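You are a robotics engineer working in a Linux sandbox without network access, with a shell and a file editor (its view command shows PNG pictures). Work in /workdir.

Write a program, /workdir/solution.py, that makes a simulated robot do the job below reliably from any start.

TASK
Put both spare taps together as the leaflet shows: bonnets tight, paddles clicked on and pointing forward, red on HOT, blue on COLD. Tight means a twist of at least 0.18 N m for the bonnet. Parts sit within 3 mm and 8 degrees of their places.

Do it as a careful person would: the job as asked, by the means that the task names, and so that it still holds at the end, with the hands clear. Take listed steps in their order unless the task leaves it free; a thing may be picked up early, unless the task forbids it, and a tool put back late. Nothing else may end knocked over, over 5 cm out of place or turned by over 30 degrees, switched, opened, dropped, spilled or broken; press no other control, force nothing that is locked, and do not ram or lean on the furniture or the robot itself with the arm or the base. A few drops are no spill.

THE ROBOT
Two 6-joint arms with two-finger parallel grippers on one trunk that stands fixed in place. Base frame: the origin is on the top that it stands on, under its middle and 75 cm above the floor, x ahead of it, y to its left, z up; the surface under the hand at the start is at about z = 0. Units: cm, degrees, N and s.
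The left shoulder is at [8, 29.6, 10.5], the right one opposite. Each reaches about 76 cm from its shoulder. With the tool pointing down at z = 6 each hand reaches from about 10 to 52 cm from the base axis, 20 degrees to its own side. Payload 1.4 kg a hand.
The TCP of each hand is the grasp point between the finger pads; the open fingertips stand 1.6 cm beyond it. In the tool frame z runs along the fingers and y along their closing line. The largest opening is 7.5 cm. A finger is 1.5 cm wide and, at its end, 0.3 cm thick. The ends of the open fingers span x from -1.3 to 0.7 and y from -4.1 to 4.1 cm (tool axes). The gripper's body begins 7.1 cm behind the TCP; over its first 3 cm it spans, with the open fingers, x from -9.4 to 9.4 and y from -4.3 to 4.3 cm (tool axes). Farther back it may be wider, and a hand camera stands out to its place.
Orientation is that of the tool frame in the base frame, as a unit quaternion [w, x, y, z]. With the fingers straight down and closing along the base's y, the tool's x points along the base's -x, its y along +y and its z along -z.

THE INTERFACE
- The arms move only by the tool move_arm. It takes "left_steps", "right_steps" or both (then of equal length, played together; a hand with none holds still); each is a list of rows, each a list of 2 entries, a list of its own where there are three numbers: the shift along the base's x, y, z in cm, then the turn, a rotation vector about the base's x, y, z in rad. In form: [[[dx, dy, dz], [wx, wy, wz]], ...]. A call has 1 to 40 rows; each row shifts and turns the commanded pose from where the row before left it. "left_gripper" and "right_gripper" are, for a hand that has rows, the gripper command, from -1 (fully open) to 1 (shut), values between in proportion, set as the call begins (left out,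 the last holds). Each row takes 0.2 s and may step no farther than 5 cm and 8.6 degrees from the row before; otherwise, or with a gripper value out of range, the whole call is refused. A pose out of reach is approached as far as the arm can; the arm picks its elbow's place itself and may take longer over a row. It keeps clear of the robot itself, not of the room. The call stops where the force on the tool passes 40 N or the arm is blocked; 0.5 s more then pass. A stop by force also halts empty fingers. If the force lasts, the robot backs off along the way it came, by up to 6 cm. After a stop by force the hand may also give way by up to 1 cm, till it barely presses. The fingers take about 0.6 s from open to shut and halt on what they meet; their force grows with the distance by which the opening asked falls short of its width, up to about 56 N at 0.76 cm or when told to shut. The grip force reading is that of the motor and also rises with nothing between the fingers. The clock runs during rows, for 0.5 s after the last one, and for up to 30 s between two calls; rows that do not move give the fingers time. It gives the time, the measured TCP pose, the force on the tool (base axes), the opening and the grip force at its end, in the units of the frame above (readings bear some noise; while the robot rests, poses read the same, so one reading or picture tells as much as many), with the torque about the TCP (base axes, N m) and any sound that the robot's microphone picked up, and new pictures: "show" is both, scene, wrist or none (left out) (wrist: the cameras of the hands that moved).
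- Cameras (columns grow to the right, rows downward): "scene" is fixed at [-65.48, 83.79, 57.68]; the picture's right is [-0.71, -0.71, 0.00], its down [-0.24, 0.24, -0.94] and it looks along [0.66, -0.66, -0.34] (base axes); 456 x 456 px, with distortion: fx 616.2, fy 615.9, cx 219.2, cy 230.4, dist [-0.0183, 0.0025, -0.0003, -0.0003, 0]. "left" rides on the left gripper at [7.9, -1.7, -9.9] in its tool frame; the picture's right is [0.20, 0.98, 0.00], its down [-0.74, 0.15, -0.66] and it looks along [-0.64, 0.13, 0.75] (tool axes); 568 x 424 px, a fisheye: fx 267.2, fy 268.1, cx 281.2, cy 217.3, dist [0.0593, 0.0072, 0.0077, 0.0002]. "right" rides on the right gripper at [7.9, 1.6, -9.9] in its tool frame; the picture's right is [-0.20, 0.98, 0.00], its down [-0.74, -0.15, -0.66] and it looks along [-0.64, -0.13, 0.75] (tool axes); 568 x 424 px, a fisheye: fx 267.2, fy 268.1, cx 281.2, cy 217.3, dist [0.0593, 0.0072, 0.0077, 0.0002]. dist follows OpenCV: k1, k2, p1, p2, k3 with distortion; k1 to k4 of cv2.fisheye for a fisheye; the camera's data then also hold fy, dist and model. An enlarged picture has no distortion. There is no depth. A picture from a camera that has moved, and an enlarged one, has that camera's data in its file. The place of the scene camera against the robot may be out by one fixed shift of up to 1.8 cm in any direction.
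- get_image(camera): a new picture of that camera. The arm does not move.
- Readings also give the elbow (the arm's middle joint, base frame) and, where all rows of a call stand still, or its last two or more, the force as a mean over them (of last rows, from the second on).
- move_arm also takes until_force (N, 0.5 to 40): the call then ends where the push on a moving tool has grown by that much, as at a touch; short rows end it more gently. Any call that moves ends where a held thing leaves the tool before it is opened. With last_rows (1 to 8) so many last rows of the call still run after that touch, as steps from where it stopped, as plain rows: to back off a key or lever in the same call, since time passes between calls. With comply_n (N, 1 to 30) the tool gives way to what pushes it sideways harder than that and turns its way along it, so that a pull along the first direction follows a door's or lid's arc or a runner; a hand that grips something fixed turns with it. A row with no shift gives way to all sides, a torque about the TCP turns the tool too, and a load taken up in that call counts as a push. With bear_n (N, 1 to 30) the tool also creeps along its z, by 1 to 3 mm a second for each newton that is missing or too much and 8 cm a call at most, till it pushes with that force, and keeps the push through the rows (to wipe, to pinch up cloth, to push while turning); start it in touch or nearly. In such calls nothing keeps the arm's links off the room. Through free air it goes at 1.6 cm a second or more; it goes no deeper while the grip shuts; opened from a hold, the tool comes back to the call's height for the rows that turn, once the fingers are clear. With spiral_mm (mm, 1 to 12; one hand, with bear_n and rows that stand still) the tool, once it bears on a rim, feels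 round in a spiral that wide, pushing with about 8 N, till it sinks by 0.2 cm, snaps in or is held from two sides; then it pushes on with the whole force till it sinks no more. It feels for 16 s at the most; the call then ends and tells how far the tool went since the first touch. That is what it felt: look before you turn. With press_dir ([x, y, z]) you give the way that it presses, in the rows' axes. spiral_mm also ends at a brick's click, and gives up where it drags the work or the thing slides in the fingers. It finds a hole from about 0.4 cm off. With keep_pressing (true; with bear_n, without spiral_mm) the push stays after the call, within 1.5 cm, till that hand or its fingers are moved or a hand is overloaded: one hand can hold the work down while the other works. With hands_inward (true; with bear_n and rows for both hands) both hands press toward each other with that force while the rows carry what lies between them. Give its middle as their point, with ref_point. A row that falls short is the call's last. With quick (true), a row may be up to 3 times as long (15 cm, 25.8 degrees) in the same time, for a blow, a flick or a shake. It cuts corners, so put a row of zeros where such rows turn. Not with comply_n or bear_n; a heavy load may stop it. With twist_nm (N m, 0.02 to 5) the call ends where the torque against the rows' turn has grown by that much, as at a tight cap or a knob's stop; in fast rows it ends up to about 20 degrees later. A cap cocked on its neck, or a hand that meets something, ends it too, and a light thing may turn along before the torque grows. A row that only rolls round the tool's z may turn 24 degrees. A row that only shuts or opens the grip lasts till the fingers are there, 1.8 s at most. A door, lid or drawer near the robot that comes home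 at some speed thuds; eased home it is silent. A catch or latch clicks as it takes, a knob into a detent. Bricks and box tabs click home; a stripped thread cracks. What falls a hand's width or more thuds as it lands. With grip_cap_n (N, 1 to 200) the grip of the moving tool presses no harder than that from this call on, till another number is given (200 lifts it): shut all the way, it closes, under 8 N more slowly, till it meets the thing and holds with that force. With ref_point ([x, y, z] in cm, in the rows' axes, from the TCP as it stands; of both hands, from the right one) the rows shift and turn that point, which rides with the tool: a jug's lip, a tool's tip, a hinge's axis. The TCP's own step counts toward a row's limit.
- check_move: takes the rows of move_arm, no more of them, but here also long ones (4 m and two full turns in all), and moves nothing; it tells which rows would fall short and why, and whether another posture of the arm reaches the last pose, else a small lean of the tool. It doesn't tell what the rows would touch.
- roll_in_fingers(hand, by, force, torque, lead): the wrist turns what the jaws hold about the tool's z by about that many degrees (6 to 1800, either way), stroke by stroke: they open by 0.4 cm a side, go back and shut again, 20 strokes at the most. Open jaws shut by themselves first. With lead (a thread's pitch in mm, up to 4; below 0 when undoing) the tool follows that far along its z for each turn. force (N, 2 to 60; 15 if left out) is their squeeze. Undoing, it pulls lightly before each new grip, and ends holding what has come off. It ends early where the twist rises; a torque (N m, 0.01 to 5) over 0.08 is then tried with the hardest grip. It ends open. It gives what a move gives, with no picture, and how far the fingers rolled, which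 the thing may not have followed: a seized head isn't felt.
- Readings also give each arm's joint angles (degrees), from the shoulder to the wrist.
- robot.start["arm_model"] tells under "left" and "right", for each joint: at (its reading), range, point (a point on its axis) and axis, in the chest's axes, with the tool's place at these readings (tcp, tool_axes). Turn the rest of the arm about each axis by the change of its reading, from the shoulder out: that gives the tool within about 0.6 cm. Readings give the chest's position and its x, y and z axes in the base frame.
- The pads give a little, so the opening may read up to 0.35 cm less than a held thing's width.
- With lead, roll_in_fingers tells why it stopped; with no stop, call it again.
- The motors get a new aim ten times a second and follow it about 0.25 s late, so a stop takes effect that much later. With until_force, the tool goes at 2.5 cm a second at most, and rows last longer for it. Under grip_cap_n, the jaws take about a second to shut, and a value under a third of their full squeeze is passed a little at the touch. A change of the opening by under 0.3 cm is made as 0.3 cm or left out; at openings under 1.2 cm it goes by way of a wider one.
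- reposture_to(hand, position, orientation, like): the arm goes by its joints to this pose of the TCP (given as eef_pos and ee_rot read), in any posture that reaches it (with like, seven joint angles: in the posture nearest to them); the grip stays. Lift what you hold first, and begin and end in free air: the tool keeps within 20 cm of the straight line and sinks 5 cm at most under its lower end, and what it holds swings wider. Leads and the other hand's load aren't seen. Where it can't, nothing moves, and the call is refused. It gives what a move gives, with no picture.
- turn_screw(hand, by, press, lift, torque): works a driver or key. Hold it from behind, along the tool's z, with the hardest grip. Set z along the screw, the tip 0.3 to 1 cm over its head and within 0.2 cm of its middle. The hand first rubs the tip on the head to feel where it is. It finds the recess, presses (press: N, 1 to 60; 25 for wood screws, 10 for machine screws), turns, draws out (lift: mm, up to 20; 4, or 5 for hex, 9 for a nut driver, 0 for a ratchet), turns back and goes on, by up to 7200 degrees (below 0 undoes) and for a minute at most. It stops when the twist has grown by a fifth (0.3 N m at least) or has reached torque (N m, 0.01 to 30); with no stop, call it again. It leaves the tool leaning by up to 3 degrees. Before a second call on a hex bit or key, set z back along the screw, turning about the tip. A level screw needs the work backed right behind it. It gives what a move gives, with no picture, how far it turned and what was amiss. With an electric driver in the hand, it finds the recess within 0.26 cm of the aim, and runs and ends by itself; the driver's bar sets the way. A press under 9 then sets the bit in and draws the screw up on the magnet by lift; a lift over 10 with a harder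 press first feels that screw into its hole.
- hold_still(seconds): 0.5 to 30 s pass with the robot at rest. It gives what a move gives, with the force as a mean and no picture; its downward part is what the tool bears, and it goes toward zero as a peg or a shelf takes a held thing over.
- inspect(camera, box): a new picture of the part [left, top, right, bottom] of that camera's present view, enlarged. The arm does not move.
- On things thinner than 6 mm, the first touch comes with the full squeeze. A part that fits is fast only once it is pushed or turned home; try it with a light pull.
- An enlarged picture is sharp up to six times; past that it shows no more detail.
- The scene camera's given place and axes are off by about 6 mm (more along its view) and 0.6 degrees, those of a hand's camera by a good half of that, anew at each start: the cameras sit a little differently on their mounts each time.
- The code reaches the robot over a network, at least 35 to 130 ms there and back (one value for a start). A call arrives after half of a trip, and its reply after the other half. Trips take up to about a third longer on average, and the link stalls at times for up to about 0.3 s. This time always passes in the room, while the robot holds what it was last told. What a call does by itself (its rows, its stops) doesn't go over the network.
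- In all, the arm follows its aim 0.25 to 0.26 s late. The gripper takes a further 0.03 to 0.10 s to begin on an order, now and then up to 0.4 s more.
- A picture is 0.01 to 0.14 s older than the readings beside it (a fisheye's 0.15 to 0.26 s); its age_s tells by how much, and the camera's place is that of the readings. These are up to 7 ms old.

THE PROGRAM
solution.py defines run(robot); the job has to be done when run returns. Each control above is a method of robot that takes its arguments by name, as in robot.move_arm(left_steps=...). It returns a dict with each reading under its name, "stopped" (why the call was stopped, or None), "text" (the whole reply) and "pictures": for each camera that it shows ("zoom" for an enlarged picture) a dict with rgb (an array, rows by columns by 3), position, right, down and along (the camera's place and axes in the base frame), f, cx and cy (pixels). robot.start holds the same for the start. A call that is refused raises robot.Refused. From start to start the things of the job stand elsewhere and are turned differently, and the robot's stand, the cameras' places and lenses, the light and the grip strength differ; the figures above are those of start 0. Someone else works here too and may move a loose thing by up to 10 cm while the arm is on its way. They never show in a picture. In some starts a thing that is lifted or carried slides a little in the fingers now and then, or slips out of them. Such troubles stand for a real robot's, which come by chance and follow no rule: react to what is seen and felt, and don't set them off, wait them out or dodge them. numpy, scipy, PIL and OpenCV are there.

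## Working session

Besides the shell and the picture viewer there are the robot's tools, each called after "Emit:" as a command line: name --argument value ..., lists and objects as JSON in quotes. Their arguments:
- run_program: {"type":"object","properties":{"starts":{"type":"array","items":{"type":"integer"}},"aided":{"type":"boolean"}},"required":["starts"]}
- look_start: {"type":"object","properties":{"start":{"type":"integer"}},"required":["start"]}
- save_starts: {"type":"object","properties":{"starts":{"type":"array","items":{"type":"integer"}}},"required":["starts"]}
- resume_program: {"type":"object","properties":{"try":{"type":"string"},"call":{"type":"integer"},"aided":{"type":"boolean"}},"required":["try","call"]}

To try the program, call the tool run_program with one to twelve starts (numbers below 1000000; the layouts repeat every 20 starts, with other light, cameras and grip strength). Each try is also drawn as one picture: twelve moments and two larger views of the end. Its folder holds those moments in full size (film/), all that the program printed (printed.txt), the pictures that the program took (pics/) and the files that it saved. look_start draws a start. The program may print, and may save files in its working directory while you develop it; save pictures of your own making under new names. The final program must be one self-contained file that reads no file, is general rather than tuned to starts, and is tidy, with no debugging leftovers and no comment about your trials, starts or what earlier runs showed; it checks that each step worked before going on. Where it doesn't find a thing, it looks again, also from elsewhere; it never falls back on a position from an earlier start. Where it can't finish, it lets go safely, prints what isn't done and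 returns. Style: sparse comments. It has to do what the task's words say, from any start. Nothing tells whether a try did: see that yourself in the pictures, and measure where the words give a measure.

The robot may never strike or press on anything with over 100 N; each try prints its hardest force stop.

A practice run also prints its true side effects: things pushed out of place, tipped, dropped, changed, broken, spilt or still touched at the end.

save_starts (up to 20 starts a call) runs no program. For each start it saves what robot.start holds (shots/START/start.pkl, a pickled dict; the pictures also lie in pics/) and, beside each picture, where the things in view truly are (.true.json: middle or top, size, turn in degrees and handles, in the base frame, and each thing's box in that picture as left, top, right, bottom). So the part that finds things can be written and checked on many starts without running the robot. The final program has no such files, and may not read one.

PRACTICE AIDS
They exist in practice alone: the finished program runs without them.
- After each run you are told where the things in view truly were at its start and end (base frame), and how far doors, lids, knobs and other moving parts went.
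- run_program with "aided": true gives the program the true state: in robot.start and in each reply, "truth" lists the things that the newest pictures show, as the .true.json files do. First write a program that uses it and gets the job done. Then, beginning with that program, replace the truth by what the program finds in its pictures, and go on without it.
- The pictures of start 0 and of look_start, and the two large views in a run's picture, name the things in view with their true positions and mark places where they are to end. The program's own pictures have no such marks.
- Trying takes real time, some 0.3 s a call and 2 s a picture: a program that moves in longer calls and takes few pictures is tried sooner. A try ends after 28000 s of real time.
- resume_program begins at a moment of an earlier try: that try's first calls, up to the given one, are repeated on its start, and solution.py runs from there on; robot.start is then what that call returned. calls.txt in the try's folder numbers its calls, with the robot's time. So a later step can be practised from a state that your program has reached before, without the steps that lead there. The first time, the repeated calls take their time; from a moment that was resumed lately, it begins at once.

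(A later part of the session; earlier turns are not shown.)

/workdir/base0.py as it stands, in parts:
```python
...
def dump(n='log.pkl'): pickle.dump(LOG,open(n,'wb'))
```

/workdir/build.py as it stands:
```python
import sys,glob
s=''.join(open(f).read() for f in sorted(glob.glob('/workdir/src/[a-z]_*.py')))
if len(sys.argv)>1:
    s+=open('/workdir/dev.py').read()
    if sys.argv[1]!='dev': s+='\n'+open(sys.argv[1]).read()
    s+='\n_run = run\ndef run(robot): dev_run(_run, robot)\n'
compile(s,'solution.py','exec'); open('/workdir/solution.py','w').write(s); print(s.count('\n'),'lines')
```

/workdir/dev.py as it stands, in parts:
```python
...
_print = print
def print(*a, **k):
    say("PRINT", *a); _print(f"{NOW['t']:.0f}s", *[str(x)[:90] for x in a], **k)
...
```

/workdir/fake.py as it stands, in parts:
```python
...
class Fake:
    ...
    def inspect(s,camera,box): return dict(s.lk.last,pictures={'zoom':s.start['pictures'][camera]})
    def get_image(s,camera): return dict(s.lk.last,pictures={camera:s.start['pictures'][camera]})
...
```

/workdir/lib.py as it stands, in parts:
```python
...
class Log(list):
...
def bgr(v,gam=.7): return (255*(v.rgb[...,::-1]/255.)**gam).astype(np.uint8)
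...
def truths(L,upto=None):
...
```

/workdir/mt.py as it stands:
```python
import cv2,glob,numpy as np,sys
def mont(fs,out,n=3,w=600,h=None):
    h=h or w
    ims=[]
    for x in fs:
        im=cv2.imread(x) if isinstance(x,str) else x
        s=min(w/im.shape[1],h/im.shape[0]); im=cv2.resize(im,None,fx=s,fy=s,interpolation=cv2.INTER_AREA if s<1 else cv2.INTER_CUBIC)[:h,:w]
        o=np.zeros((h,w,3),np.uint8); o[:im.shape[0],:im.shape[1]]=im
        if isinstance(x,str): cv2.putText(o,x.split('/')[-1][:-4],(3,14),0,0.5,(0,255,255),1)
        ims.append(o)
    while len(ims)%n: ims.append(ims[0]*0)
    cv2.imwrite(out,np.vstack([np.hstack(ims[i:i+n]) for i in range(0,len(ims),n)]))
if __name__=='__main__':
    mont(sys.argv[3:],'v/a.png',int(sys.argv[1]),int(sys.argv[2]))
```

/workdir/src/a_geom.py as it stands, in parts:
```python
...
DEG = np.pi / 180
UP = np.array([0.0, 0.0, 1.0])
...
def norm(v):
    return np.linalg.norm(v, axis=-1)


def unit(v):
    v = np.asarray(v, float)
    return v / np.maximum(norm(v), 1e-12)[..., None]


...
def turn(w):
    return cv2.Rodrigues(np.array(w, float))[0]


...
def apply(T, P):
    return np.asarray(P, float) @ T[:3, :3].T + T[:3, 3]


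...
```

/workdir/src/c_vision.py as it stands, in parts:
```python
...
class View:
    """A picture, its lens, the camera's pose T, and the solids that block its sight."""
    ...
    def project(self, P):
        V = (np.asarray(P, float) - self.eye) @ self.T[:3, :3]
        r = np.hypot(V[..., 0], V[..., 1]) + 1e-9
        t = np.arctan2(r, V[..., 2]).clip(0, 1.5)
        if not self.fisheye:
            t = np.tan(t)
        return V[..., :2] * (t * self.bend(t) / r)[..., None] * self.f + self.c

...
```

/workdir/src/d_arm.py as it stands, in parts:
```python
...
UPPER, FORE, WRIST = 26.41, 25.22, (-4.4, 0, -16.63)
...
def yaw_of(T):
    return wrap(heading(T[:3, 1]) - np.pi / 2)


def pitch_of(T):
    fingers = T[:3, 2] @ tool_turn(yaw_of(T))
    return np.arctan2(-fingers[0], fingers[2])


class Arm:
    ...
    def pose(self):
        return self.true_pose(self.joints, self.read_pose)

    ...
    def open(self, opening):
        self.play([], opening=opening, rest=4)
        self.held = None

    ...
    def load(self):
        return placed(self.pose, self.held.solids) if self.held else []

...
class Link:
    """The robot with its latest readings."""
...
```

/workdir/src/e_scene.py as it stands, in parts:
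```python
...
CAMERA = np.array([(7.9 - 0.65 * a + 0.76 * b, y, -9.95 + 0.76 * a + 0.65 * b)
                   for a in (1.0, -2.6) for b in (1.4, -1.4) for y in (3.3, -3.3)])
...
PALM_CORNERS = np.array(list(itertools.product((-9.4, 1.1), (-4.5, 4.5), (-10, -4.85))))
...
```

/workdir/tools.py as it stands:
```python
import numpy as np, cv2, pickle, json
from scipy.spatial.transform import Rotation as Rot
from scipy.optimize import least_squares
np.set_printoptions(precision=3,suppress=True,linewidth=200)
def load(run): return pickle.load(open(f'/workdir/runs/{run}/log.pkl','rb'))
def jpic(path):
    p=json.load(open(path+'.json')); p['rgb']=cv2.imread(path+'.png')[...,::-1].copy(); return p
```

```bash
cd /workdir && python3 - <<'E'
from lib import *
np.set_printoptions(precision=1,suppress=True,linewidth=200)
L=Log('020_start225'); TR=truths(L)
for k in TR:
    if 'water' in k or 'tray' in k or 'leaflet' in k or 'cloth' in k or 'plug' in k or 'seat' in k: print(k,{a:b for a,b in TR[k][0].items() if a not in('name','box')})
for run in ('020_start225','020_start228','020_start230','020_start223'):
    L=Log(run); print(run)
    for i,(n,k,r) in enumerate(L):
        if n=='move_arm' and 'left_steps' in k:
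            T=pose(Rotation.from_quat(np.roll(r['left_ee_rot'],-1)).as_matrix(),r['left_eef_pos'])
            cam=apply(T,CAMERA); w=apply(T,WRIST); pal=apply(T,PALM_CORNERS)
            if max(cam[:,0].max(),pal[:,0].max(),w[0]+3)>40.5 and T[1,3]>15: print(i,r['time_s'],T[:3,3],'yaw %.0f pitch %.0f'%(yaw_of(T)/DEG,pitch_of(T)/DEG),'cam',cam[cam[:,0].argmax()],'wrist',w,'F',r['left_contact_force'],r['stopped'])
E
```

```text
leaflet {'centre': [55.6, -21.7, 13.3], 'size': [42.0, 19.3, 26.5], 'yaw': -97.0, 'tilt': 0, 'foot_top_z': [0.0, 26.5]}
red hot water paddle {'centre': [45.4, 45.1, 20.0], 'handles': [[43.7, 45.1, 19.8]], 'moves': 'turns', 'axis': [-0.04, -1.0, 0.0], 'pivot': [48.4, 44.9, 20.8], 'now': -0.0, 'shut_open': [0.0, 20.0]}
drip tray grille {'centre': [48.2, 40.2, 2.8], 'size': [21.7, 6.4, 0.4], 'yaw': -92.0, 'tilt': 0, 'foot_top_z': [2.6, 2.9]}
drip tray {'centre': [48.2, 40.2, 1.9], 'size': [22.7, 7.4, 2.3], 'yaw': -92.0, 'tilt': 0, 'foot_top_z': [0.7, 3.0]}
dispenser plug {'centre': [37.0, -62.5, 18.0], 'size': [3.6, 4.0, 4.3], 'yaw': 180.0, 'tilt': 90, 'foot_top_z': [16.0, 20.0]}
water dispenser {'centre': [59.0, 39.7, 19.3], 'size': [28.2, 29.1, 38.5], 'yaw': -92.0, 'tilt': 0, 'foot_top_z': [0.0, 38.5]}
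blue cold water paddle {'centre': [45.0, 34.8, 20.0], 'handles': [[43.3, 34.8, 19.8]], 'moves': 'turns', 'axis': [-0.04, -1.0, 0.0], 'pivot': [48.0, 34.7, 20.8], 'now': -0.0, 'shut_open': [0.0, 20.0]}
grey and yellow cloth {'centre': [57.3, 12.3, 1.1], 'corners': [[65.0, 5.2, 1.1], [66.8, 18.8, 0.9], [44.2, 19.5, 0.3], [48.8, 4.5, 1.6]], 'top_z': 2.8, 'own_corners': [[49.1, 19.0, 0.3], [44.2, 19.5, 0.3], [55.0, 22.8, 0.3], [48.2, 15.5, 0.8]], 'lies_open': 0.32}
020_start225
201 271.4 [35.2 26.5  7.4] yaw 113 pitch 0 cam [42.7 18.  18.3] wrist [34.  30.6 24.1] F [-0.3, -0.1, 0.2] None
205 274.5 [35.1 26.2  4.6] yaw 113 pitch 0 cam [42.6 17.8 15.4] wrist [33.9 30.4 21.2] F [0.8, -1.4, 0.5] None
207 276.3 [35.8 26.1  2.7] yaw 113 pitch 0 cam [43.1 17.5 13.7] wrist [34.3 30.2 19.4] F [-0.1, -0.7, 1.2] None
208 277.3 [34.8 26.1  2.4] yaw 113 pitch 1 cam [42.5 17.5 13.1] wrist [33.9 30.1 19.1] F [-1.0, -1.8, 1.3] None
209 278.3 [34.2 26.3  2.4] yaw 113 pitch 1 cam [42.2 17.8 12.9] wrist [33.7 30.4 19.1] F [-0.3, -1.8, -0.3] None
210 281.3 [34.1 26.3  2.4] yaw 113 pitch 1 cam [42.1 17.8 12.9] wrist [33.6 30.4 19.1] F [-1.2, -1.6, 0.0] None
212 283.2 [34.8 26.4  6.8] yaw 113 pitch 1 cam [42.7 17.9 17.5] wrist [34.  30.5 23.5] F [0.7, 0.3, 0.0] None
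020_start228
020_start230
205 280.4 [34.9 27.9  8.2] yaw 115 pitch -3 cam [41.1 19.6 20. ] wrist [31.3 31.9 24.6] F [0.1, -1.0, 0.4] None
209 283.4 [35.3 27.6  5.8] yaw 115 pitch -3 cam [41.7 19.4 17.5] wrist [31.7 31.6 22.1] F [-0.7, 0.9, 0.9] None
211 285.4 [34.6 27.2  3.4] yaw 115 pitch -1 cam [41.2 18.8 14.8] wrist [31.4 31.  19.8] F [-1.2, 0.6, -0.4] None
212 286.4 [34.6 27.3  3.3] yaw 115 pitch -1 cam [41.2 18.9 14.8] wrist [31.5 31.1 19.8] F [-0.7, -0.1, -0.3] None
213 287.4 [34.6 27.3  3.5] yaw 115 pitch -1 cam [41.2 19.  14.9] wrist [31.4 31.1 19.9] F [-0.8, -1.2, 0.1] None
214 290.4 [34.6 27.3  3.4] yaw 115 pitch -1 cam [41.3 19.  14.9] wrist [31.5 31.1 19.9] F [-1.7, -0.1, -0.8] None
216 292.3 [35.5 27.5  8.1] yaw 115 pitch -2 cam [41.7 19.1 19.8] wrist [31.7 31.2 24.4] F [0.0, -0.6, -1.1] None
020_start223
166 246.6 [39.  24.8  8.5] yaw 5 pitch 44 cam [27.9 20.3 11.3] wrist [30.6 23.5 23.5] F [-1.6, 0.7, 0.6] None
170 250.8 [38.9 24.6  8.5] yaw -9 pitch 44 cam [28.1 29.7 11.4] wrist [30.6 25.8 23.5] F [-4.8, 0.7, 0.7] None
172 252.1 [39.5 24.2  6.6] yaw -11 pitch 46 cam [28.9 29.7  9.2] wrist [30.8 25.8 21.3] F [0.0, 0.1, 0.9] None
174 254.0 [39.  24.3  4. ] yaw -11 pitch 45 cam [28.3 29.7  6.9] wrist [30.5 25.8 18.9] F [0.5, 1.1, 1.2] None
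175 255.0 [39.2 24.4  4.2] yaw -11 pitch 45 cam [28.5 29.8  7. ] wrist [30.7 25.8 19. ] F [-0.7, 0.6, -0.5] None
176 255.9 [39.1 24.5  4.1] yaw -10 pitch 45 cam [28.4 29.8  6.9] wrist [30.6 25.9 19. ] F [0.5, -0.4, -0.4] None
177 259.1 [39.1 24.6  4.1] yaw -10 pitch 45 cam [28.3 29.8  6.9] wrist [30.6 25.8 19. ] F [-0.4, -0.1, 0.2] None
179 261.0 [39.  24.5  8.4] yaw -10 pitch 45 cam [28.3 29.8 11.3] wrist [30.6 25.8 23.3] F [-0.4, 0.6, -1.1] None
```

```bash
cd /workdir && cat > t45.py <<'E'
from lib import *
import sys
np.set_printoptions(precision=1,suppress=True,linewidth=200)
def rp(r,h): return pose(Rotation.from_quat(np.roll(r[h+'_ee_rot'],-1)).as_matrix(),r[h+'_eef_pos'])
for run in sys.argv[1:]:
    L=Log(run); TR=truths(L); H=np.array(TR['blue cold water paddle'][0]['handles'][0]); print(run,H); last=L[0][2]; base=np.array([6,29.6,0]); out=[]
    for i,(n,k,r) in enumerate(L):
        for t in (r.get('truth') or []) if isinstance(r.get('truth'),list) else []:
            if 'water paddle' in t['name'] and abs(t['now'])>.1: print('  now',i,t['now'])
        if n=='move_arm' and 'left_steps' in k:
            T=rp(last,'left'); best=None
            for j,(d,w) in enumerate(k['left_steps']):
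                T=pose(turn(w)@T[:3,:3],T[:3,3]+d); wr=apply(T,WRIST); across=unit(np.cross(UP,wr-base)); motor=wr+9.3*unit(np.cross(T[:3,2],across))
                for nm,P in (('cam',apply(T,CAMERA)),('palm',apply(T,PALM_CORNERS)),('wrist',wr[None]),('motor',motor[None])):
                    dd=norm(P-H); 
                    if best is None or dd.min()<best[0]: best=(dd.min(),nm,P[dd.argmin()],j,len(k['left_steps']),T[:3,3],round(yaw_of(T)/DEG),round(pitch_of(T)/DEG))
            if best: out.append((best[0],i,r['time_s'],best[1:],r['left_contact_force']))
        if 'left_ee_rot' in r: last=r
    for o in sorted(out,key=lambda o:o[0])[:5]: print('  %.1f'%o[0],*o[1:])
E
python3 t45.py 020_start225 020_start228 020_start230 020_start223 020_start227 020_start231
```

```text
020_start225 [43.3 34.8 19.8]
  now 207 12.1
  now 208 8.7
  now 209 7.1
  now 210 6.5
  now 211 6.5
  4.1 212 283.2 ('motor', array([42.9, 30.7, 19.5]), 0, 5, array([34.2, 26.3,  3.5]), 113, 1) [0.7, 0.3, 0.0]
  4.3 207 276.3 ('motor', array([43.3, 30.6, 20.2]), 0, 2, array([35.1, 26.2,  3.8]), 113, 1) [-0.1, -0.7, 1.2]
  4.3 209 278.3 ('motor', array([43.2, 30.6, 18.9]), 0, 2, array([35. , 26.2,  2.5]), 113, 1) [-0.3, -1.8, -0.3]
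  4.3 208 277.3 ('motor', array([43.2, 30.6, 18.9]), 0, 2, array([35. , 26.2,  2.5]), 113, 1) [-1.0, -1.8, 1.3]
  4.4 205 274.5 ('motor', array([43.2, 30.6, 20.9]), 2, 4, array([35. , 26.2,  4.6]), 113, 1) [0.8, -1.4, 0.5]
020_start228 [43.3 24.8 19.8]
  now 620 13.4
  now 621 13.4
  now 622 8.2
  now 623 8.0
  now 624 7.4
  now 625 7.3
  now 626 7.3
  0.6 620 1151.2 ('motor', array([42.7, 24.7, 19.8]), 1, 3, array([33.1, 30.5,  3.6]), -94, 0) [-0.1, 0.5, 1.6]
  1.0 622 1152.9 ('motor', array([42.4, 24.9, 19.5]), 0, 2, array([33. , 30.3,  3.1]), -95, 1) [-0.8, -0.7, 1.6]
  1.1 627 1159.2 ('motor', array([42.3, 25.1, 20.2]), 1, 5, array([32.5, 30.3,  4. ]), -95, 1) [0.1, 0.0, -1.2]
  1.9 623 1153.9 ('motor', array([42.4, 24.9, 18.2]), 0, 2, array([33. , 30.3,  1.8]), -95, 1) [-1.7, 0.1, 0.4]
  1.9 624 1154.9 ('motor', array([42.4, 24.9, 18.2]), 0, 2, array([33. , 30.3,  1.8]), -95, 1) [-2.3, 0.6, -0.8]
020_start230 [43.3 34.8 19.8]
  now 209 2.4
  now 210 2.4
  now 211 5.8
  now 212 6.6
  now 213 6.0
  now 214 5.4
  now 215 5.4
  4.1 213 287.4 ('motor', array([40.8, 31.7, 20.9]), 0, 2, array([35.1, 27.3,  3.5]), 115, -2) [-0.8, -1.2, 0.1]
  4.1 211 285.4 ('motor', array([40.8, 31.7, 20.9]), 1, 2, array([35.1, 27.3,  3.5]), 115, -2) [-1.2, 0.6, -0.4]
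  4.1 212 286.4 ('motor', array([40.8, 31.7, 20.9]), 0, 2, array([35.1, 27.3,  3.5]), 115, -2) [-0.7, -0.1, -0.3]
  4.1 214 290.4 ('motor', array([40.7, 31.7, 20.6]), 0, 8, array([34.6, 27.3,  3.5]), 115, -1) [-1.7, -0.1, -0.8]
  4.5 216 292.3 ('motor', array([40.7, 31.7, 21.8]), 0, 5, array([34.6, 27.3,  4.6]), 115, -1) [0.0, -0.6, -1.1]
020_start223 [43.3 24.8 19.8]
  now 170 0.4
  now 171 0.4
  0.8 180 266.1 ('palm', array([42.5, 24.9, 19.9]), 3, 20, array([38.2, 21.5,  9.8]), -15, 45) [0.5, -0.1, 0.9]
  1.9 166 246.6 ('palm', array([41.4, 24.8, 19.6]), 6, 14, array([35.1, 28.7, 10.9]), 6, 29) [-1.6, 0.7, 0.6]
  3.5 170 250.8 ('palm', array([43.1, 28.2, 18.8]), 5, 8, array([39.1, 24.5,  8.7]), -10, 45) [-4.8, 0.7, 0.7]
  3.6 179 261.0 ('palm', array([43.1, 28.3, 18.7]), 3, 5, array([39.1, 24.6,  8.6]), -10, 45) [-0.4, 0.6, -1.1]
  4.1 172 252.1 ('palm', array([43.1, 28.1, 17.5]), 0, 3, array([39.1, 24.4,  7.4]), -10, 45) [0.0, 0.1, 0.9]
020_start227 [43.3 34.8 19.8]
  4.0 140 194.6 ('palm', array([41.4, 32.1, 17.7]), 1, 20, array([33. , 35.5, 10.6]), 8, 15) [-0.3, 0.9, -0.8]
  4.5 139 189.9 ('palm', array([40. , 31.8, 19.9]), 2, 5, array([33. , 35.5,  7.8]), 8, 15) [-0.6, 0.3, -0.7]
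  4.6 133 182.1 ('palm', array([39.8, 31.9, 19.7]), 0, 3, array([32.8, 35.6,  7.7]), 8, 15) [0.1, -0.5, 1.4]
  4.6 131 180.7 ('palm', array([39.9, 32. , 21.2]), 22, 25, array([32.9, 35.6,  9. ]), 8, 16) [-0.6, 0.3, -0.3]
  4.9 135 183.8 ('palm', array([40. , 31.8, 17.9]), 0, 2, array([33. , 35.5,  5.8]), 8, 15) [-0.2, 1.0, 0.1]
020_start231 [43.3 34.8 19.8]
  5.3 5 5.1 ('palm', array([38.5, 32.9, 18.5]), 1, 7, array([29.4, 27.8, 13.6]), 3, 0) [1.0, 0.2, 0.3]
  6.0 18 28.9 ('palm', array([37.4, 34. , 19.9]), 4, 19, array([28.1, 29.7, 14.7]), -1, 2) [0.0, -0.2, -0.1]
  6.6 321 392.2 ('palm', array([39.8, 29.2, 20.4]), 32, 38, array([32.1, 26.2, 12.4]), -10, 21) [-0.3, -0.6, -0.4]
  6.7 95 127.5 ('palm', array([37. , 32.8, 20.4]), 8, 39, array([27.8, 30.4, 14. ]), -12, 9) [0.1, -0.7, 0.6]
  7.4 325 401.0 ('palm', array([39.5, 29.2, 17. ]), 0, 22, array([31.8, 26.1,  9. ]), -10, 21) [-0.5, 0.4, 0.8]
```

```bash
cd /workdir && mkdir -p exp && cat > exp/g1.py <<'E'
def run(robot):
    link = Link(robot) if "arm_model" in robot.start else None
    r = robot.get_image(camera="scene"); cv2.imwrite("s0.png", r["pictures"]["scene"]["rgb"][..., ::-1])
    _print([(t["name"], t.get("box")) for t in r["truth"] if "water" in t["name"]])
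    b = [t for t in r["truth"] if t["name"] == "blue cold water paddle"]
    u, v = (np.reshape(b[0]["box"], (2, 2)).mean(0) if b else (130, 200))
    r = robot.inspect(camera="scene", box=[int(max(u - 45, 0)), int(v - 70), int(max(u - 45, 0) + 140), int(v + 70)]); cv2.imwrite("s1.png", r["pictures"]["zoom"]["rgb"][..., ::-1])
    pickle.dump(r, open("z.pkl", "wb"))
E
python3 build.py exp/g1.py; grep -n "^\[20[5-9] \|^\[21[0-3] " runs/020_start230/trace.txt | cut -c1-150
```

```text
2142 lines
174:[206 c206 280s]   board 206 left True 0.86 83 moved mm/deg [-0.73 -1.59 -1.51] [-0.17  0.91 -0.04]
175:[207 c207 280s]   sight 207 spring 0.67
176:[207 c207 280s]   relocate 207 spring [35.1  26.89  1.2 ] lean 0 yaw 0 sc 0.67 [-1.2  -0.05 -0.09]
177:[208 c208 280s]   relocate 208 spring [35.09 26.91  1.16] lean 0 yaw 0 sc 0.75 [-0.08  0.02  0.06]
178:[208 c208 280s]  choose left cost 4.2 G [35.09 26.91  2.59] yaw 114 pitch -0  spring [35.09 26.91  1.16] lean 0 yaw 0 sc 0.67
179:[210 c210 283s]   relocate 210 spring [35.03 26.69  1.16] lean 0 yaw 0 sc 0.72 [-0.54 -2.18 -0.07]
180:[211 c211 285s]   lower left -0.15 z 2.44 F [-1.2, 0.6, -0.4]
```

Emit:
resume_program --try "020_start230" --call 212 --aided true

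```text
start 230: the program ran to its end; ended at 287 s after 1 calls; force stops 0; side effects: cold tap was changed; cold tap is still touched; picture: runs/021_start230/film.png
truly, at the start (base frame, cm): seal cup middle [19.5, 10.2, 1.5], turned 79.0 degrees; valve stem middle [24.6, 25.1, 2.7], turned -115.0 degrees; spring middle [34.8, 27.7, 1.2], turned -115.0 degrees; seal cup middle [21.0, 1.2, 1.5], turned -91.0 degrees; valve stem middle [21.8, -20.7, 2.7], turned 14.0 degrees; spring middle [17.4, -13.1, 1.2], turned -152.0 degrees; bonnet middle [28.9, 15.9, 1.8], turned 73.0 degrees; red paddle middle [30.0, -23.9, 1.3], turned -18.0 degrees; bonnet middle [30.0, -13.0, 1.8], turned -90.0 degrees; blue paddle middle [28.4, 33.6, 1.0], turned -147.0 degrees; leaflet middle [53.5, -20.9, 13.3], turned -92.0 degrees; blue cold water paddle middle [45.0, 34.8, 20.0], turned to -0.0 degrees (shut 0.0, open 20.0); tap holder middle [28.5, 2.0, 3.8], turned -90.0 degrees; drip tray grille middle [48.2, 40.2, 2.8], turned -92.0 degrees; tap kit board middle [28.5, 2.0, 0.7], turned -90.0 degrees; red hot water paddle middle [45.4, 45.1, 20.0], turned to -0.0 degrees (shut 0.0, open 20.0)
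truly, at the end (base frame, cm): seal cup middle [28.3, 7.0, 5.7], turned 74.0 degrees; valve stem middle [28.3, 7.0, 7.7], turned -146.0 degrees; spring middle [34.8, 27.7, 1.2], turned -115.0 degrees; seal cup middle [28.3, -3.0, 5.7], turned -39.0 degrees; valve stem middle [28.3, -3.1, 7.7], turned 64.0 degrees; spring middle [26.3, -4.6, 2.3], turned -159.0 degrees; bonnet middle [28.9, 15.9, 1.8], turned 73.0 degrees; red paddle middle [30.0, -23.9, 1.3], turned -18.0 degrees; bonnet middle [30.0, -13.0, 1.8], turned -90.0 degrees; blue paddle middle [28.4, 33.6, 1.0], turned -147.0 degrees; drip tray grille middle [48.2, 40.2, 2.8], turned -92.0 degrees; drip tray middle [48.2, 40.2, 1.9], turned -92.0 degrees; blue cold water paddle middle [45.1, 34.8, 19.6], turned to 6.6 degrees (shut 0.0, open 20.0); cooler kit board middle [30.0, 18.5, -19.9], turned -90.0 degrees; tap holder middle [28.5, 2.0, 3.8], turned -90.0 degrees; tap kit board middle [28.5, 2.0, 0.7], turned -90.0 degrees
truly, parts that move: blue cold water paddle turns from 0 (shut) to 20 (open) degrees: -0 at the start, -0 to 6.6 on the way, 6.6 at the end; red hot water paddle turns from 0 (shut) to 20 (open) degrees: -0 at the start, -0 to -0 on the way, -0 at the end
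[('blue cold water paddle', None)]
Traceback (most recent call last):
  File "solution.py", line 2125, in dev_run
    body(robot)
    ~~~~^^^^^^^
  File "solution.py", line 2137, in run
    u, v = (np.reshape(b[0]["box"], (2, 2)).mean(0) if b else (130, 200))
                       ~~~~^^^^^^^
KeyError: 'box'

0s real 6 cpu 0 calls 0
```

```bash
cd /workdir && ls runs/021_start230 runs/021_start230/film; python3 - <<'E'
import cv2,glob
fs=sorted(glob.glob('/workdir/runs/021_start230/film/*'))
for f in fs[-3:]: print(f,cv2.imread(f).shape)
E
```

```text
runs/021_start230:
blob.bin
calls.txt
film
film.png
log.pkl
pics
printed.txt
s0.png
solution.py
trace.txt

runs/021_start230/film:
00_0s.png
01_19s.png
02_38s.png
03_65s.png
04_85s.png
05_101s.png
06_123s.png
07_148s.png
08_179s.png
09_223s.png
10_264s.png
11_287s.png
/workdir/runs/021_start230/film/09_223s.png (400, 640, 3)
/workdir/runs/021_start230/film/10_264s.png (400, 640, 3)
/workdir/runs/021_start230/film/11_287s.png (400, 640, 3)
```

View /workdir/runs/021_start230/film.png

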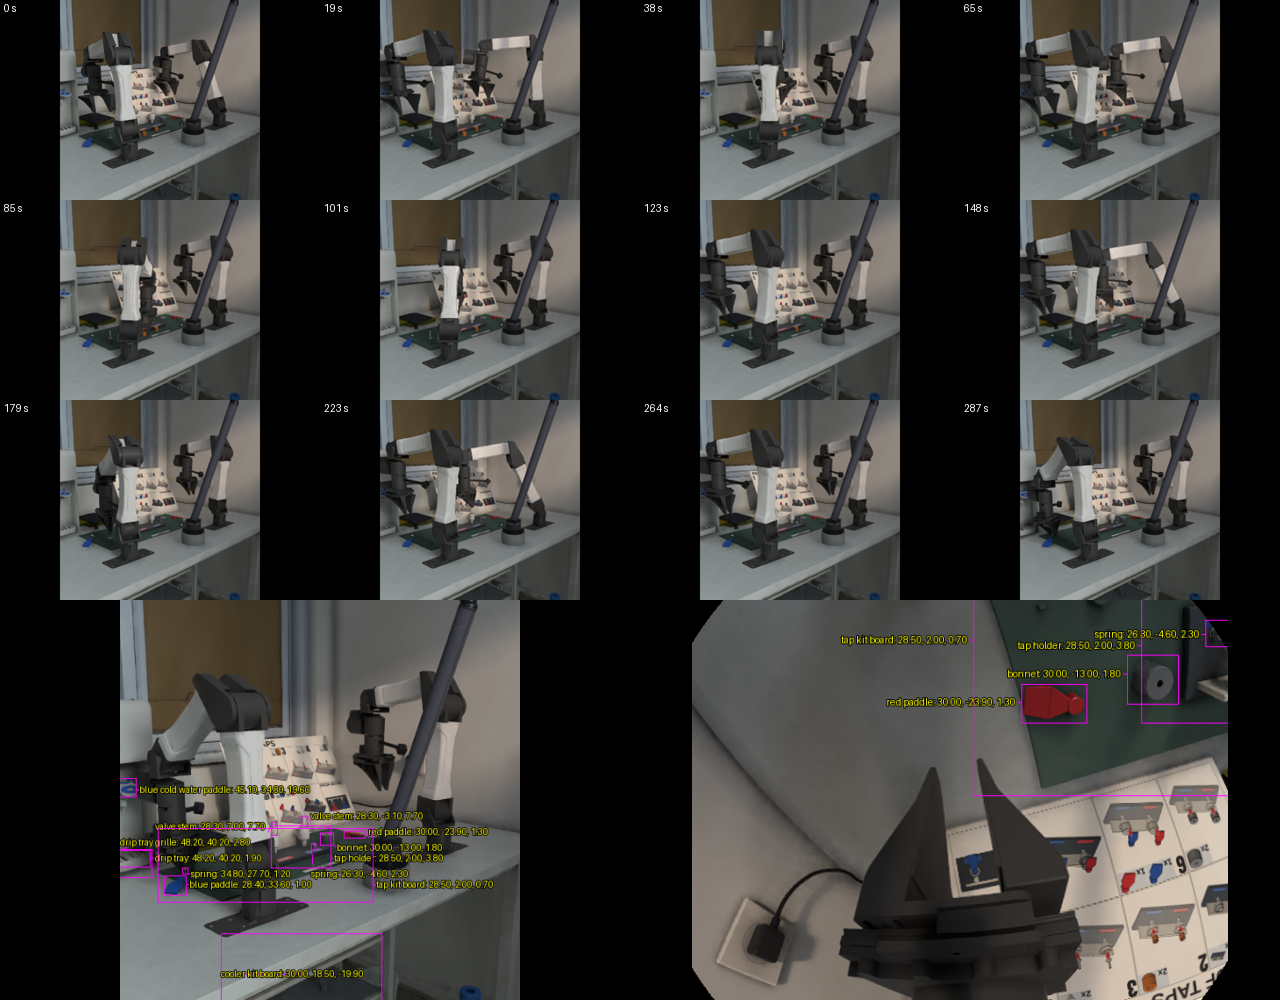

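```bash
cd /workdir && cat > exp/g1.py <<'E'
def run(robot):
    r = robot.inspect(camera="scene", box=[0, 140, 150, 290]); cv2.imwrite("s1.png", r["pictures"]["zoom"]["rgb"][..., ::-1])
    pickle.dump(r, open("z.pkl", "wb"))
E
python3 build.py exp/g1.py; cat runs/021_start230/pics/*scene*.json | head -40
```

```text
2137 lines
{"position": [-65.77, 87.64, 41.13], "right": [-0.705, -0.7092, 0.0], "down": [-0.1427, 0.1418, -0.9796], "along": [0.6947, -0.6905, -0.2012], "f": 616.2, "cx": 219.2, "cy": 230.4, "fy": 615.9, "dist": [-0.0183, 0.0025, -0.0003, -0.0003, 0], "model": "radial", "age_s": 0.032}
```

Emit:
resume_program --try "020_start230" --call 212

```text
start 230: the program ran to its end; ended at 287 s after 1 calls; force stops 0; side effects: cold tap was changed; cold tap is still touched; picture: runs/022_start230/film.png
truly, at the start (base frame, cm): seal cup middle [19.5, 10.2, 1.5], turned 79.0 degrees; valve stem middle [24.6, 25.1, 2.7], turned -115.0 degrees; spring middle [34.8, 27.7, 1.2], turned -115.0 degrees; seal cup middle [21.0, 1.2, 1.5], turned -91.0 degrees; valve stem middle [21.8, -20.7, 2.7], turned 14.0 degrees; spring middle [17.4, -13.1, 1.2], turned -152.0 degrees; bonnet middle [28.9, 15.9, 1.8], turned 73.0 degrees; red paddle middle [30.0, -23.9, 1.3], turned -18.0 degrees; bonnet middle [30.0, -13.0, 1.8], turned -90.0 degrees; blue paddle middle [28.4, 33.6, 1.0], turned -147.0 degrees; leaflet middle [53.5, -20.9, 13.3], turned -92.0 degrees; blue cold water paddle middle [45.0, 34.8, 20.0], turned to -0.0 degrees (shut 0.0, open 20.0); tap holder middle [28.5, 2.0, 3.8], turned -90.0 degrees; drip tray grille middle [48.2, 40.2, 2.8], turned -92.0 degrees; tap kit board middle [28.5, 2.0, 0.7], turned -90.0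 degrees; red hot water paddle middle [45.4, 45.1, 20.0], turned to -0.0 degrees (shut 0.0, open 20.0)
truly, at the end (base frame, cm): valve stem middle [28.3, 7.0, 7.7], turned -146.0 degrees; spring middle [34.8, 27.7, 1.2], turned -115.0 degrees; valve stem middle [28.3, -3.1, 7.7], turned 64.0 degrees; spring middle [26.3, -4.6, 2.3], turned -159.0 degrees; bonnet middle [28.9, 15.9, 1.8], turned 73.0 degrees; red paddle middle [30.0, -23.9, 1.3], turned -18.0 degrees; bonnet middle [30.0, -13.0, 1.8], turned -90.0 degrees; blue paddle middle [28.4, 33.6, 1.0], turned -147.0 degrees; drip tray grille middle [48.2, 40.2, 2.8], turned -92.0 degrees; drip tray middle [48.2, 40.2, 1.9], turned -92.0 degrees; blue cold water paddle middle [45.1, 34.8, 19.6], turned to 6.6 degrees (shut 0.0, open 20.0); cooler kit board middle [30.0, 18.5, -19.9], turned -90.0 degrees; tap holder middle [28.5, 2.0, 3.8], turned -90.0 degrees; tap kit board middle [28.5, 2.0, 0.7], turned -90.0 degrees; grey and yellow cloth middle [57.3, 12.3, 1.1], its own corners [[49.1, 19.0, 0.3], [44.2, 19.5, 0.3], [55.0, 22.8, 0.3], [48.2, 15.5, 0.8]], 32% lying open; leaflet middle [53.5, -20.9, 13.3], turned -92.0 degrees
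truly, parts that move: blue cold water paddle turns from 0 (shut) to 20 (open) degrees: -0 at the start, -0 to 6.6 on the way, 6.6 at the end; red hot water paddle turns from 0 (shut) to 20 (open) degrees: -0 at the start, -0 to -0 on the way, -0 at the end
0s real 3 cpu 0 calls 0
```

```bash
cd /workdir && python3 - <<'E'
from lib import *
r=pickle.load(open('runs/022_start230/z.pkl','rb')); p=r['pictures']['zoom']
T=pose(np.array([p['right'],p['down'],p['along']]).T,p['position']); v=View(p,T); k=2
im=cv2.resize(bgr(v,.55),None,fx=k,fy=k,interpolation=cv2.INTER_CUBIC)
G=pose(Rotation.from_quat(np.roll(r['left_ee_rot'],-1)).as_matrix(),r['left_eef_pos']); wr=apply(G,WRIST); across=unit(np.cross(UP,wr-[6,29.6,0])); motor=wr+9.3*unit(np.cross(G[:3,2],across))
for n,P in dict(tcp=G[:3,3],wrist=wr,motor=motor,handle=(43.3,34.8,19.3),pivot=(48,34.7,20.8),mid=(45.1,34.8,19.6)).items():
    c=tuple((v.project(P)*k).astype(int)); cv2.circle(im,c,4,(0,255,255),-1); cv2.putText(im,n,c,0,.6,(0,255,255),1)
cv2.imwrite('v/a.png',im); print(G[:3,3],wr,motor,r['left_joint angles'])
E
```

```text
Traceback (most recent call last):
  File "<stdin>", line 5, in <module>
KeyError: 'left_ee_rot'
```

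```bash
cd /workdir && rm -f v/a.png && python3 - <<'E'
from lib import *
z=pickle.load(open('runs/022_start230/z.pkl','rb')); p=z['pictures']['zoom']; r=Log('020_start230')[212][2]
T=pose(np.array([p['right'],p['down'],p['along']]).T,p['position']); v=View(p,T); k=2
im=cv2.resize(bgr(v,.55),None,fx=k,fy=k,interpolation=cv2.INTER_CUBIC)
G=pose(Rotation.from_quat(np.roll(r['left_ee_rot'],-1)).as_matrix(),r['left_eef_pos']); wr=apply(G,WRIST); across=unit(np.cross(UP,wr-[6,29.6,0])); motor=wr+9.3*unit(np.cross(G[:3,2],across))
for n,P in dict(tcp=G[:3,3],wrist=wr,motor=motor,handle=(43.3,34.8,19.3),pivot=(48,34.7,20.8),mid=(45.1,34.8,19.6)).items():
    c=tuple((v.project(P)*k).astype(int).tolist()); cv2.circle(im,c,4,(0,255,255),-1); cv2.putText(im,n,c,0,.6,(0,255,255),1)
cv2.imwrite('v/a.png',im); print(G[:3,3],wr,motor,r['left_joint angles'])
E
```

```text
[34.6  27.33  3.33] [31.485 31.135 19.814] [40.741 31.693 20.523] [-2.6, -0.8, 0.0, 127.2, 49.2, 90.4, 112.4]
```

View /workdir/v/a.png

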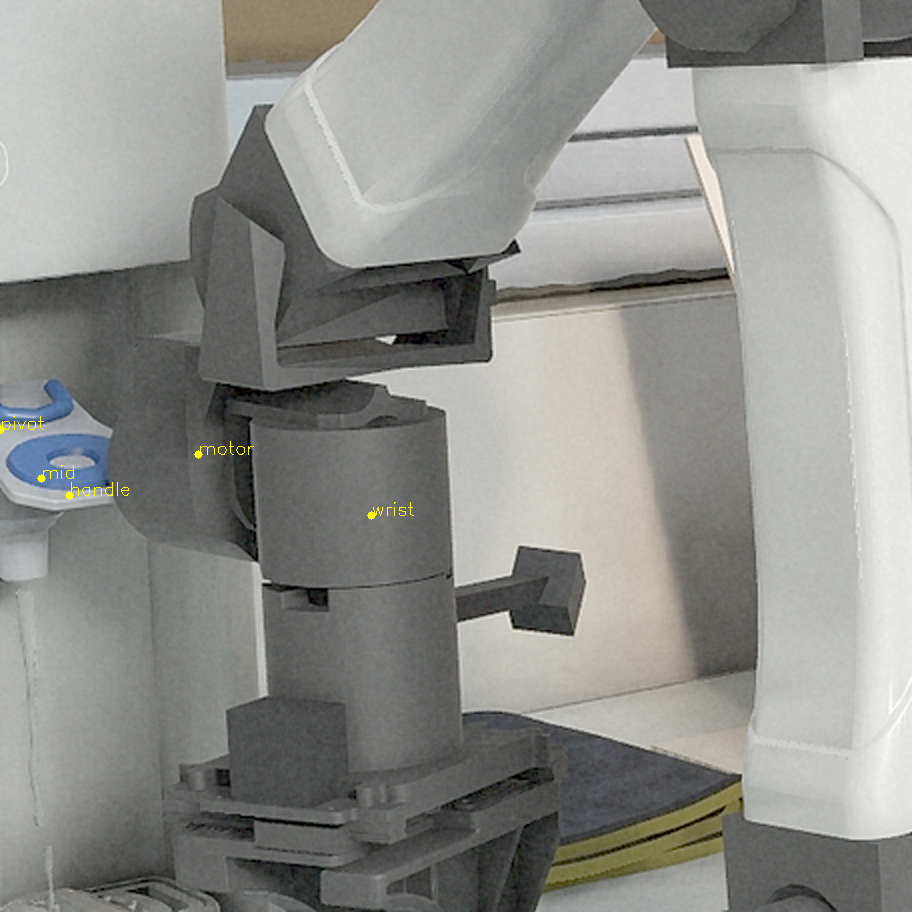

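```bash
cd /workdir && grep -n "insist" runs/020_start233/trace.txt | head; awk '/insist fit \[.valve stem/{f=1} f' runs/020_start233/trace.txt | head -60 | cut -c1-190
```

```text
1:[-1 c0 0s] ==== insist calibrate []
8:[22 c22 34s] ==== insist g [8]
36:[47 c47 64s] ==== insist fit ['seal cup']
57:[68 c68 92s] ==== insist fit ['seal cup']
83:[99 c99 130s] ==== insist fit ['valve stem']
108:[130 c130 163s] ==== insist fit ['valve stem']
135:[160 c160 202s] ==== insist fit ['spring']
203:[230 c230 311s] ==== insist fit ['spring']
319:[307 c307 596s] ==== insist leave []
[99 c99 130s] ==== insist fit ['valve stem']
[103 c103 130s]  choose right cost 0.6 G [ 22.46 -28.58   4.85] yaw -10 pitch -0  valve stem [ 22.46 -28.58   2.76] lean 0 yaw -0 sc 0.90
[107 c107 140s]   board 107 right True 0.92 121 moved mm/deg [-0.85 -0.83  0.67] [-0.46  0.    0.14]
[108 c108 140s]   sight 108 valve stem 0.84; red paddle 0.89
[108 c108 140s]   relocate 108 valve stem [ 22.46 -28.58   2.83] lean 0 yaw 0 sc 0.83 [0.02 0.01 0.7 ]
[108 c108 140s]   relocate 108 red paddle [ 27.49 -29.52   1.29] lean 0 yaw -69 sc 0.89 [ 0.29 -0.22 -0.34]
[109 c109 140s]   relocate 109 valve stem [ 22.45 -28.58   2.88] lean 0 yaw 0 sc 0.83 [-0.39  0.11  1.25]
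[111 c111 140s]  choose right cost 0.6 G [ 22.45 -28.58   4.97] yaw -10 pitch -0  valve stem [ 22.45 -28.58   2.88] lean 0 yaw 0 sc 0.84
[113 c113 143s]   relocate 113 valve stem [ 22.42 -28.61   2.87] lean 0 yaw 0 sc 0.79 [-0.27 -0.31 -0.04]
[114 c114 145s]   lower left -0.01 z 4.95 F [-0.5, -0.3, 0.1]
[115 c115 148s]   close 0.49 17.60 F [-0.1, 0.3, 0.0]
[116 c116 148s]   held 116 True 0.93 open 0.49 mid [-0.06 -0.01  2.02] moved [-0.28 -0.06  0.48] [ 0.08 -1.42 -0.03]
[117 c117 150s]  insert right cost 0.0 G [ 28.11 -12.58   9.78] yaw 38 pitch -1 COLD
[120 c120 154s]   board 120 right True 0.93 213 moved mm/deg [-0.24 -0.59 -0.97] [ 0.39 -0.33  0.12]
[121 c121 154s]   held 121 True 0.68 open 0.49 mid [-0.06 -0.01  2.02] moved [-0.04 -0.03  0.07] [0.03 0.13 0.01]
[121 c121 154s]   tap 121 COLD moved [0.26 0.38 0.03] part [ 0.93 -1.43 92.76] lean [-0.97  0.02]
[123 c123 156s]   held 123 True 0.77 open 0.49 mid [-0.05 -0.01  2.  ] moved [ 0.13  0.02 -0.27] [-0.14  0.05 -0.  ]
[123 c123 156s]   tap 123 COLD moved [-0.09  0.81  0.01] part [-0.55 -1.59 74.06] lean [-0.07  0.52]
[125 c125 158s]   held 125 True 0.75 open 0.49 mid [-0.06 -0.01  2.01] moved [-0.08 -0.03  0.15] [ 0.08 -0.03  0.  ]
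[125 c125 158s]   tap 125 COLD moved [ 0.42 -0.99 -0.05] part [-0.07  0.44 73.89] lean [-0.11  0.11]
[126 c126 160s]   stop/heard: stopped in row 2 (right hand): the force on the tool changed by as muc None
[126 c126 160s]   lower left 0.18 z 9.75 F [0.4, -0.1, 0.0]
[127 c127 160s]   held 127 True 0.86 open 0.49 mid [-0.04 -0.01  1.98] moved [ 0.15  0.03 -0.3 ] [ 0.08 -0.44 -0.01]
[130 c130 163s]   tap 130 COLD moved [0.57 0.08 0.27] part None lean None
[130 c130 163s]   on_tap 130 (array([0.1 , 0.04, 5.66]), 0.85, 'lean', 1, 'yaw', -0.0)
[130 c130 163s] ==== insist fit ['valve stem']
[131 c131 163s]  choose left cost 2.2 G [17.   13.44  4.81] yaw -56 pitch 15  valve stem [17.1  13.3   2.73] lean 0 yaw 0 sc 0.85
[136 c136 173s]   board 136 left True 0.89 139 moved mm/deg [0.19 0.55 0.56] [-0.22  0.46  0.19]
[137 c137 173s]   sight 137 valve stem 0.85; spring 0.70
[137 c137 173s]   relocate 137 valve stem [17.12 13.26  2.75] lean 0 yaw 0 sc 0.84 [ 0.21 -0.34  0.22]
[137 c137 173s]   relocate 137 spring [26.8  13.96  1.17] lean 0 yaw 0 sc 0.70 [-0.19 -0.33 -0.15]
[138 c138 173s]   relocate 138 valve stem [17.09 13.3   2.84] lean 0 yaw 0 sc 0.77 [-0.29  0.39  0.92]
[139 c139 173s]  choose left cost 2.2 G [17.   13.45  4.92] yaw -56 pitch 15  valve stem [17.09 13.3   2.84] lean 0 yaw 0 sc 0.84
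[141 c141 176s]   relocate 141 valve stem [17.15 13.35  2.86] lean 0 yaw -0 sc 0.75 [0.56 0.48 0.21]
[142 c142 178s]   lower left 0.01 z 4.95 F [0.5, -0.4, 0.7]
[143 c143 181s]   close 0.49 17.80 F [-0.6, 0.6, -0.7]
[144 c144 181s]   held 144 True 0.79 open 0.49 mid [ 0.28 -0.    2.  ] moved [-1.01 -0.01  0.27] [ 0.05 -0.77 -0.02]
[145 c145 183s]  insert left cost 1.4 G [28.03 -2.4   9.77] yaw -56 pitch 14 HOT
[148 c148 187s]   board 148 left True 0.95 195 moved mm/deg [ 0.16 -0.71 -0.6 ] [-0.09 -0.01  0.32]
[149 c149 187s]   held 149 True 0.73 open 0.49 mid [0.28 0.   2.02] moved [-0.04  0.06  0.15] [-0.06 -0.22  0.03]
[149 c149 187s]   tap 149 HOT moved [0.49 0.48 0.17] part [-1.74 -1.57 91.88] lean [-0.53  0.86]
[151 c151 190s]   held 151 True 0.78 open 0.49 mid [0.28 0.01 2.01] moved [ 0.    0.02 -0.06] [-0.04  0.09  0.01]
[151 c151 190s]   tap 151 HOT moved [ 0.16 -0.03  0.14] part [-0.53  0.92 74.99] lean [ 0.18 -0.22]
[153 c153 191s]   held 153 True 0.78 open 0.49 mid [0.28 0.01 2.01] moved [0.01 0.   0.03] [ 0.   -0.09  0.  ]
[153 c153 191s]   tap 153 HOT moved [ 0.09 -0.12  0.24] part [-0.25  0.61 73.65] lean [ 0.18 -0.3 ]
[154 c154 193s]   stop/heard: stopped in row 2 (left hand): the force on the tool changed by as much None
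[155 c155 194s]   stop/heard: stopped in row 1 (left hand): the force on the tool changed by as much None
[155 c155 194s]   lower left 1.28 z 10.89 F [-0.3, 1.4, 0.4]
[156 c156 197s]   stop/heard: stopped in row 3 (left hand): it sank and bears again, or is held from None
[157 c157 197s]   held 157 True 0.84 open 0.49 mid [0.29 0.   2.07] moved [ 0.1  -0.03  0.53] [-0.37 -2.18 -0.02]
[160 c160 202s]   tap 160 HOT moved [-0.34 -0.12  0.11] part None lean None
[160 c160 202s]   on_tap 160 (array([ 0.11, -0.07,  5.55]), 0.85, 'lean', 2, 'yaw', 0.0)
[160 c160 202s] ==== insist fit ['spring']
[160 c160 202s]  choose right cost 1.7 G [ 20.11 -11.7    2.62] yaw 52 pitch -0  spring [ 20.11 -11.7    1.19] lean 0 yaw 0 sc 0.68
[163 c163 214s]   board 163 right True 0.92 186 moved mm/deg [ 0.23 -0.96  2.56] [ 0.48  0.51 -0.18]
[164 c164 214s]   sight 164 spring 0.71
[164 c164 214s]   relocate 164 spring [ 20.08 -11.7    1.18] lean 0 yaw 0 sc 0.71 [-0.29  0.04 -0.15]
[165 c165 214s]   relocate 165 spring [ 20.09 -11.67   1.15] lean 0 yaw -0 sc 0.76 [ 0.06  0.24 -0.26]
[165 c165 214s]  choose right cost 1.7 G [ 20.08 -11.67   2.58] yaw 52 pitch -0  spring [ 20.09 -11.67   1.15] lean 0 yaw -0 sc 0.71
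[167 c167 218s]   relocate 167 spring [ 20.07 -11.7    1.14] lean 0 yaw -0 sc 0.68 [-0.16 -0.31 -0.05]
```

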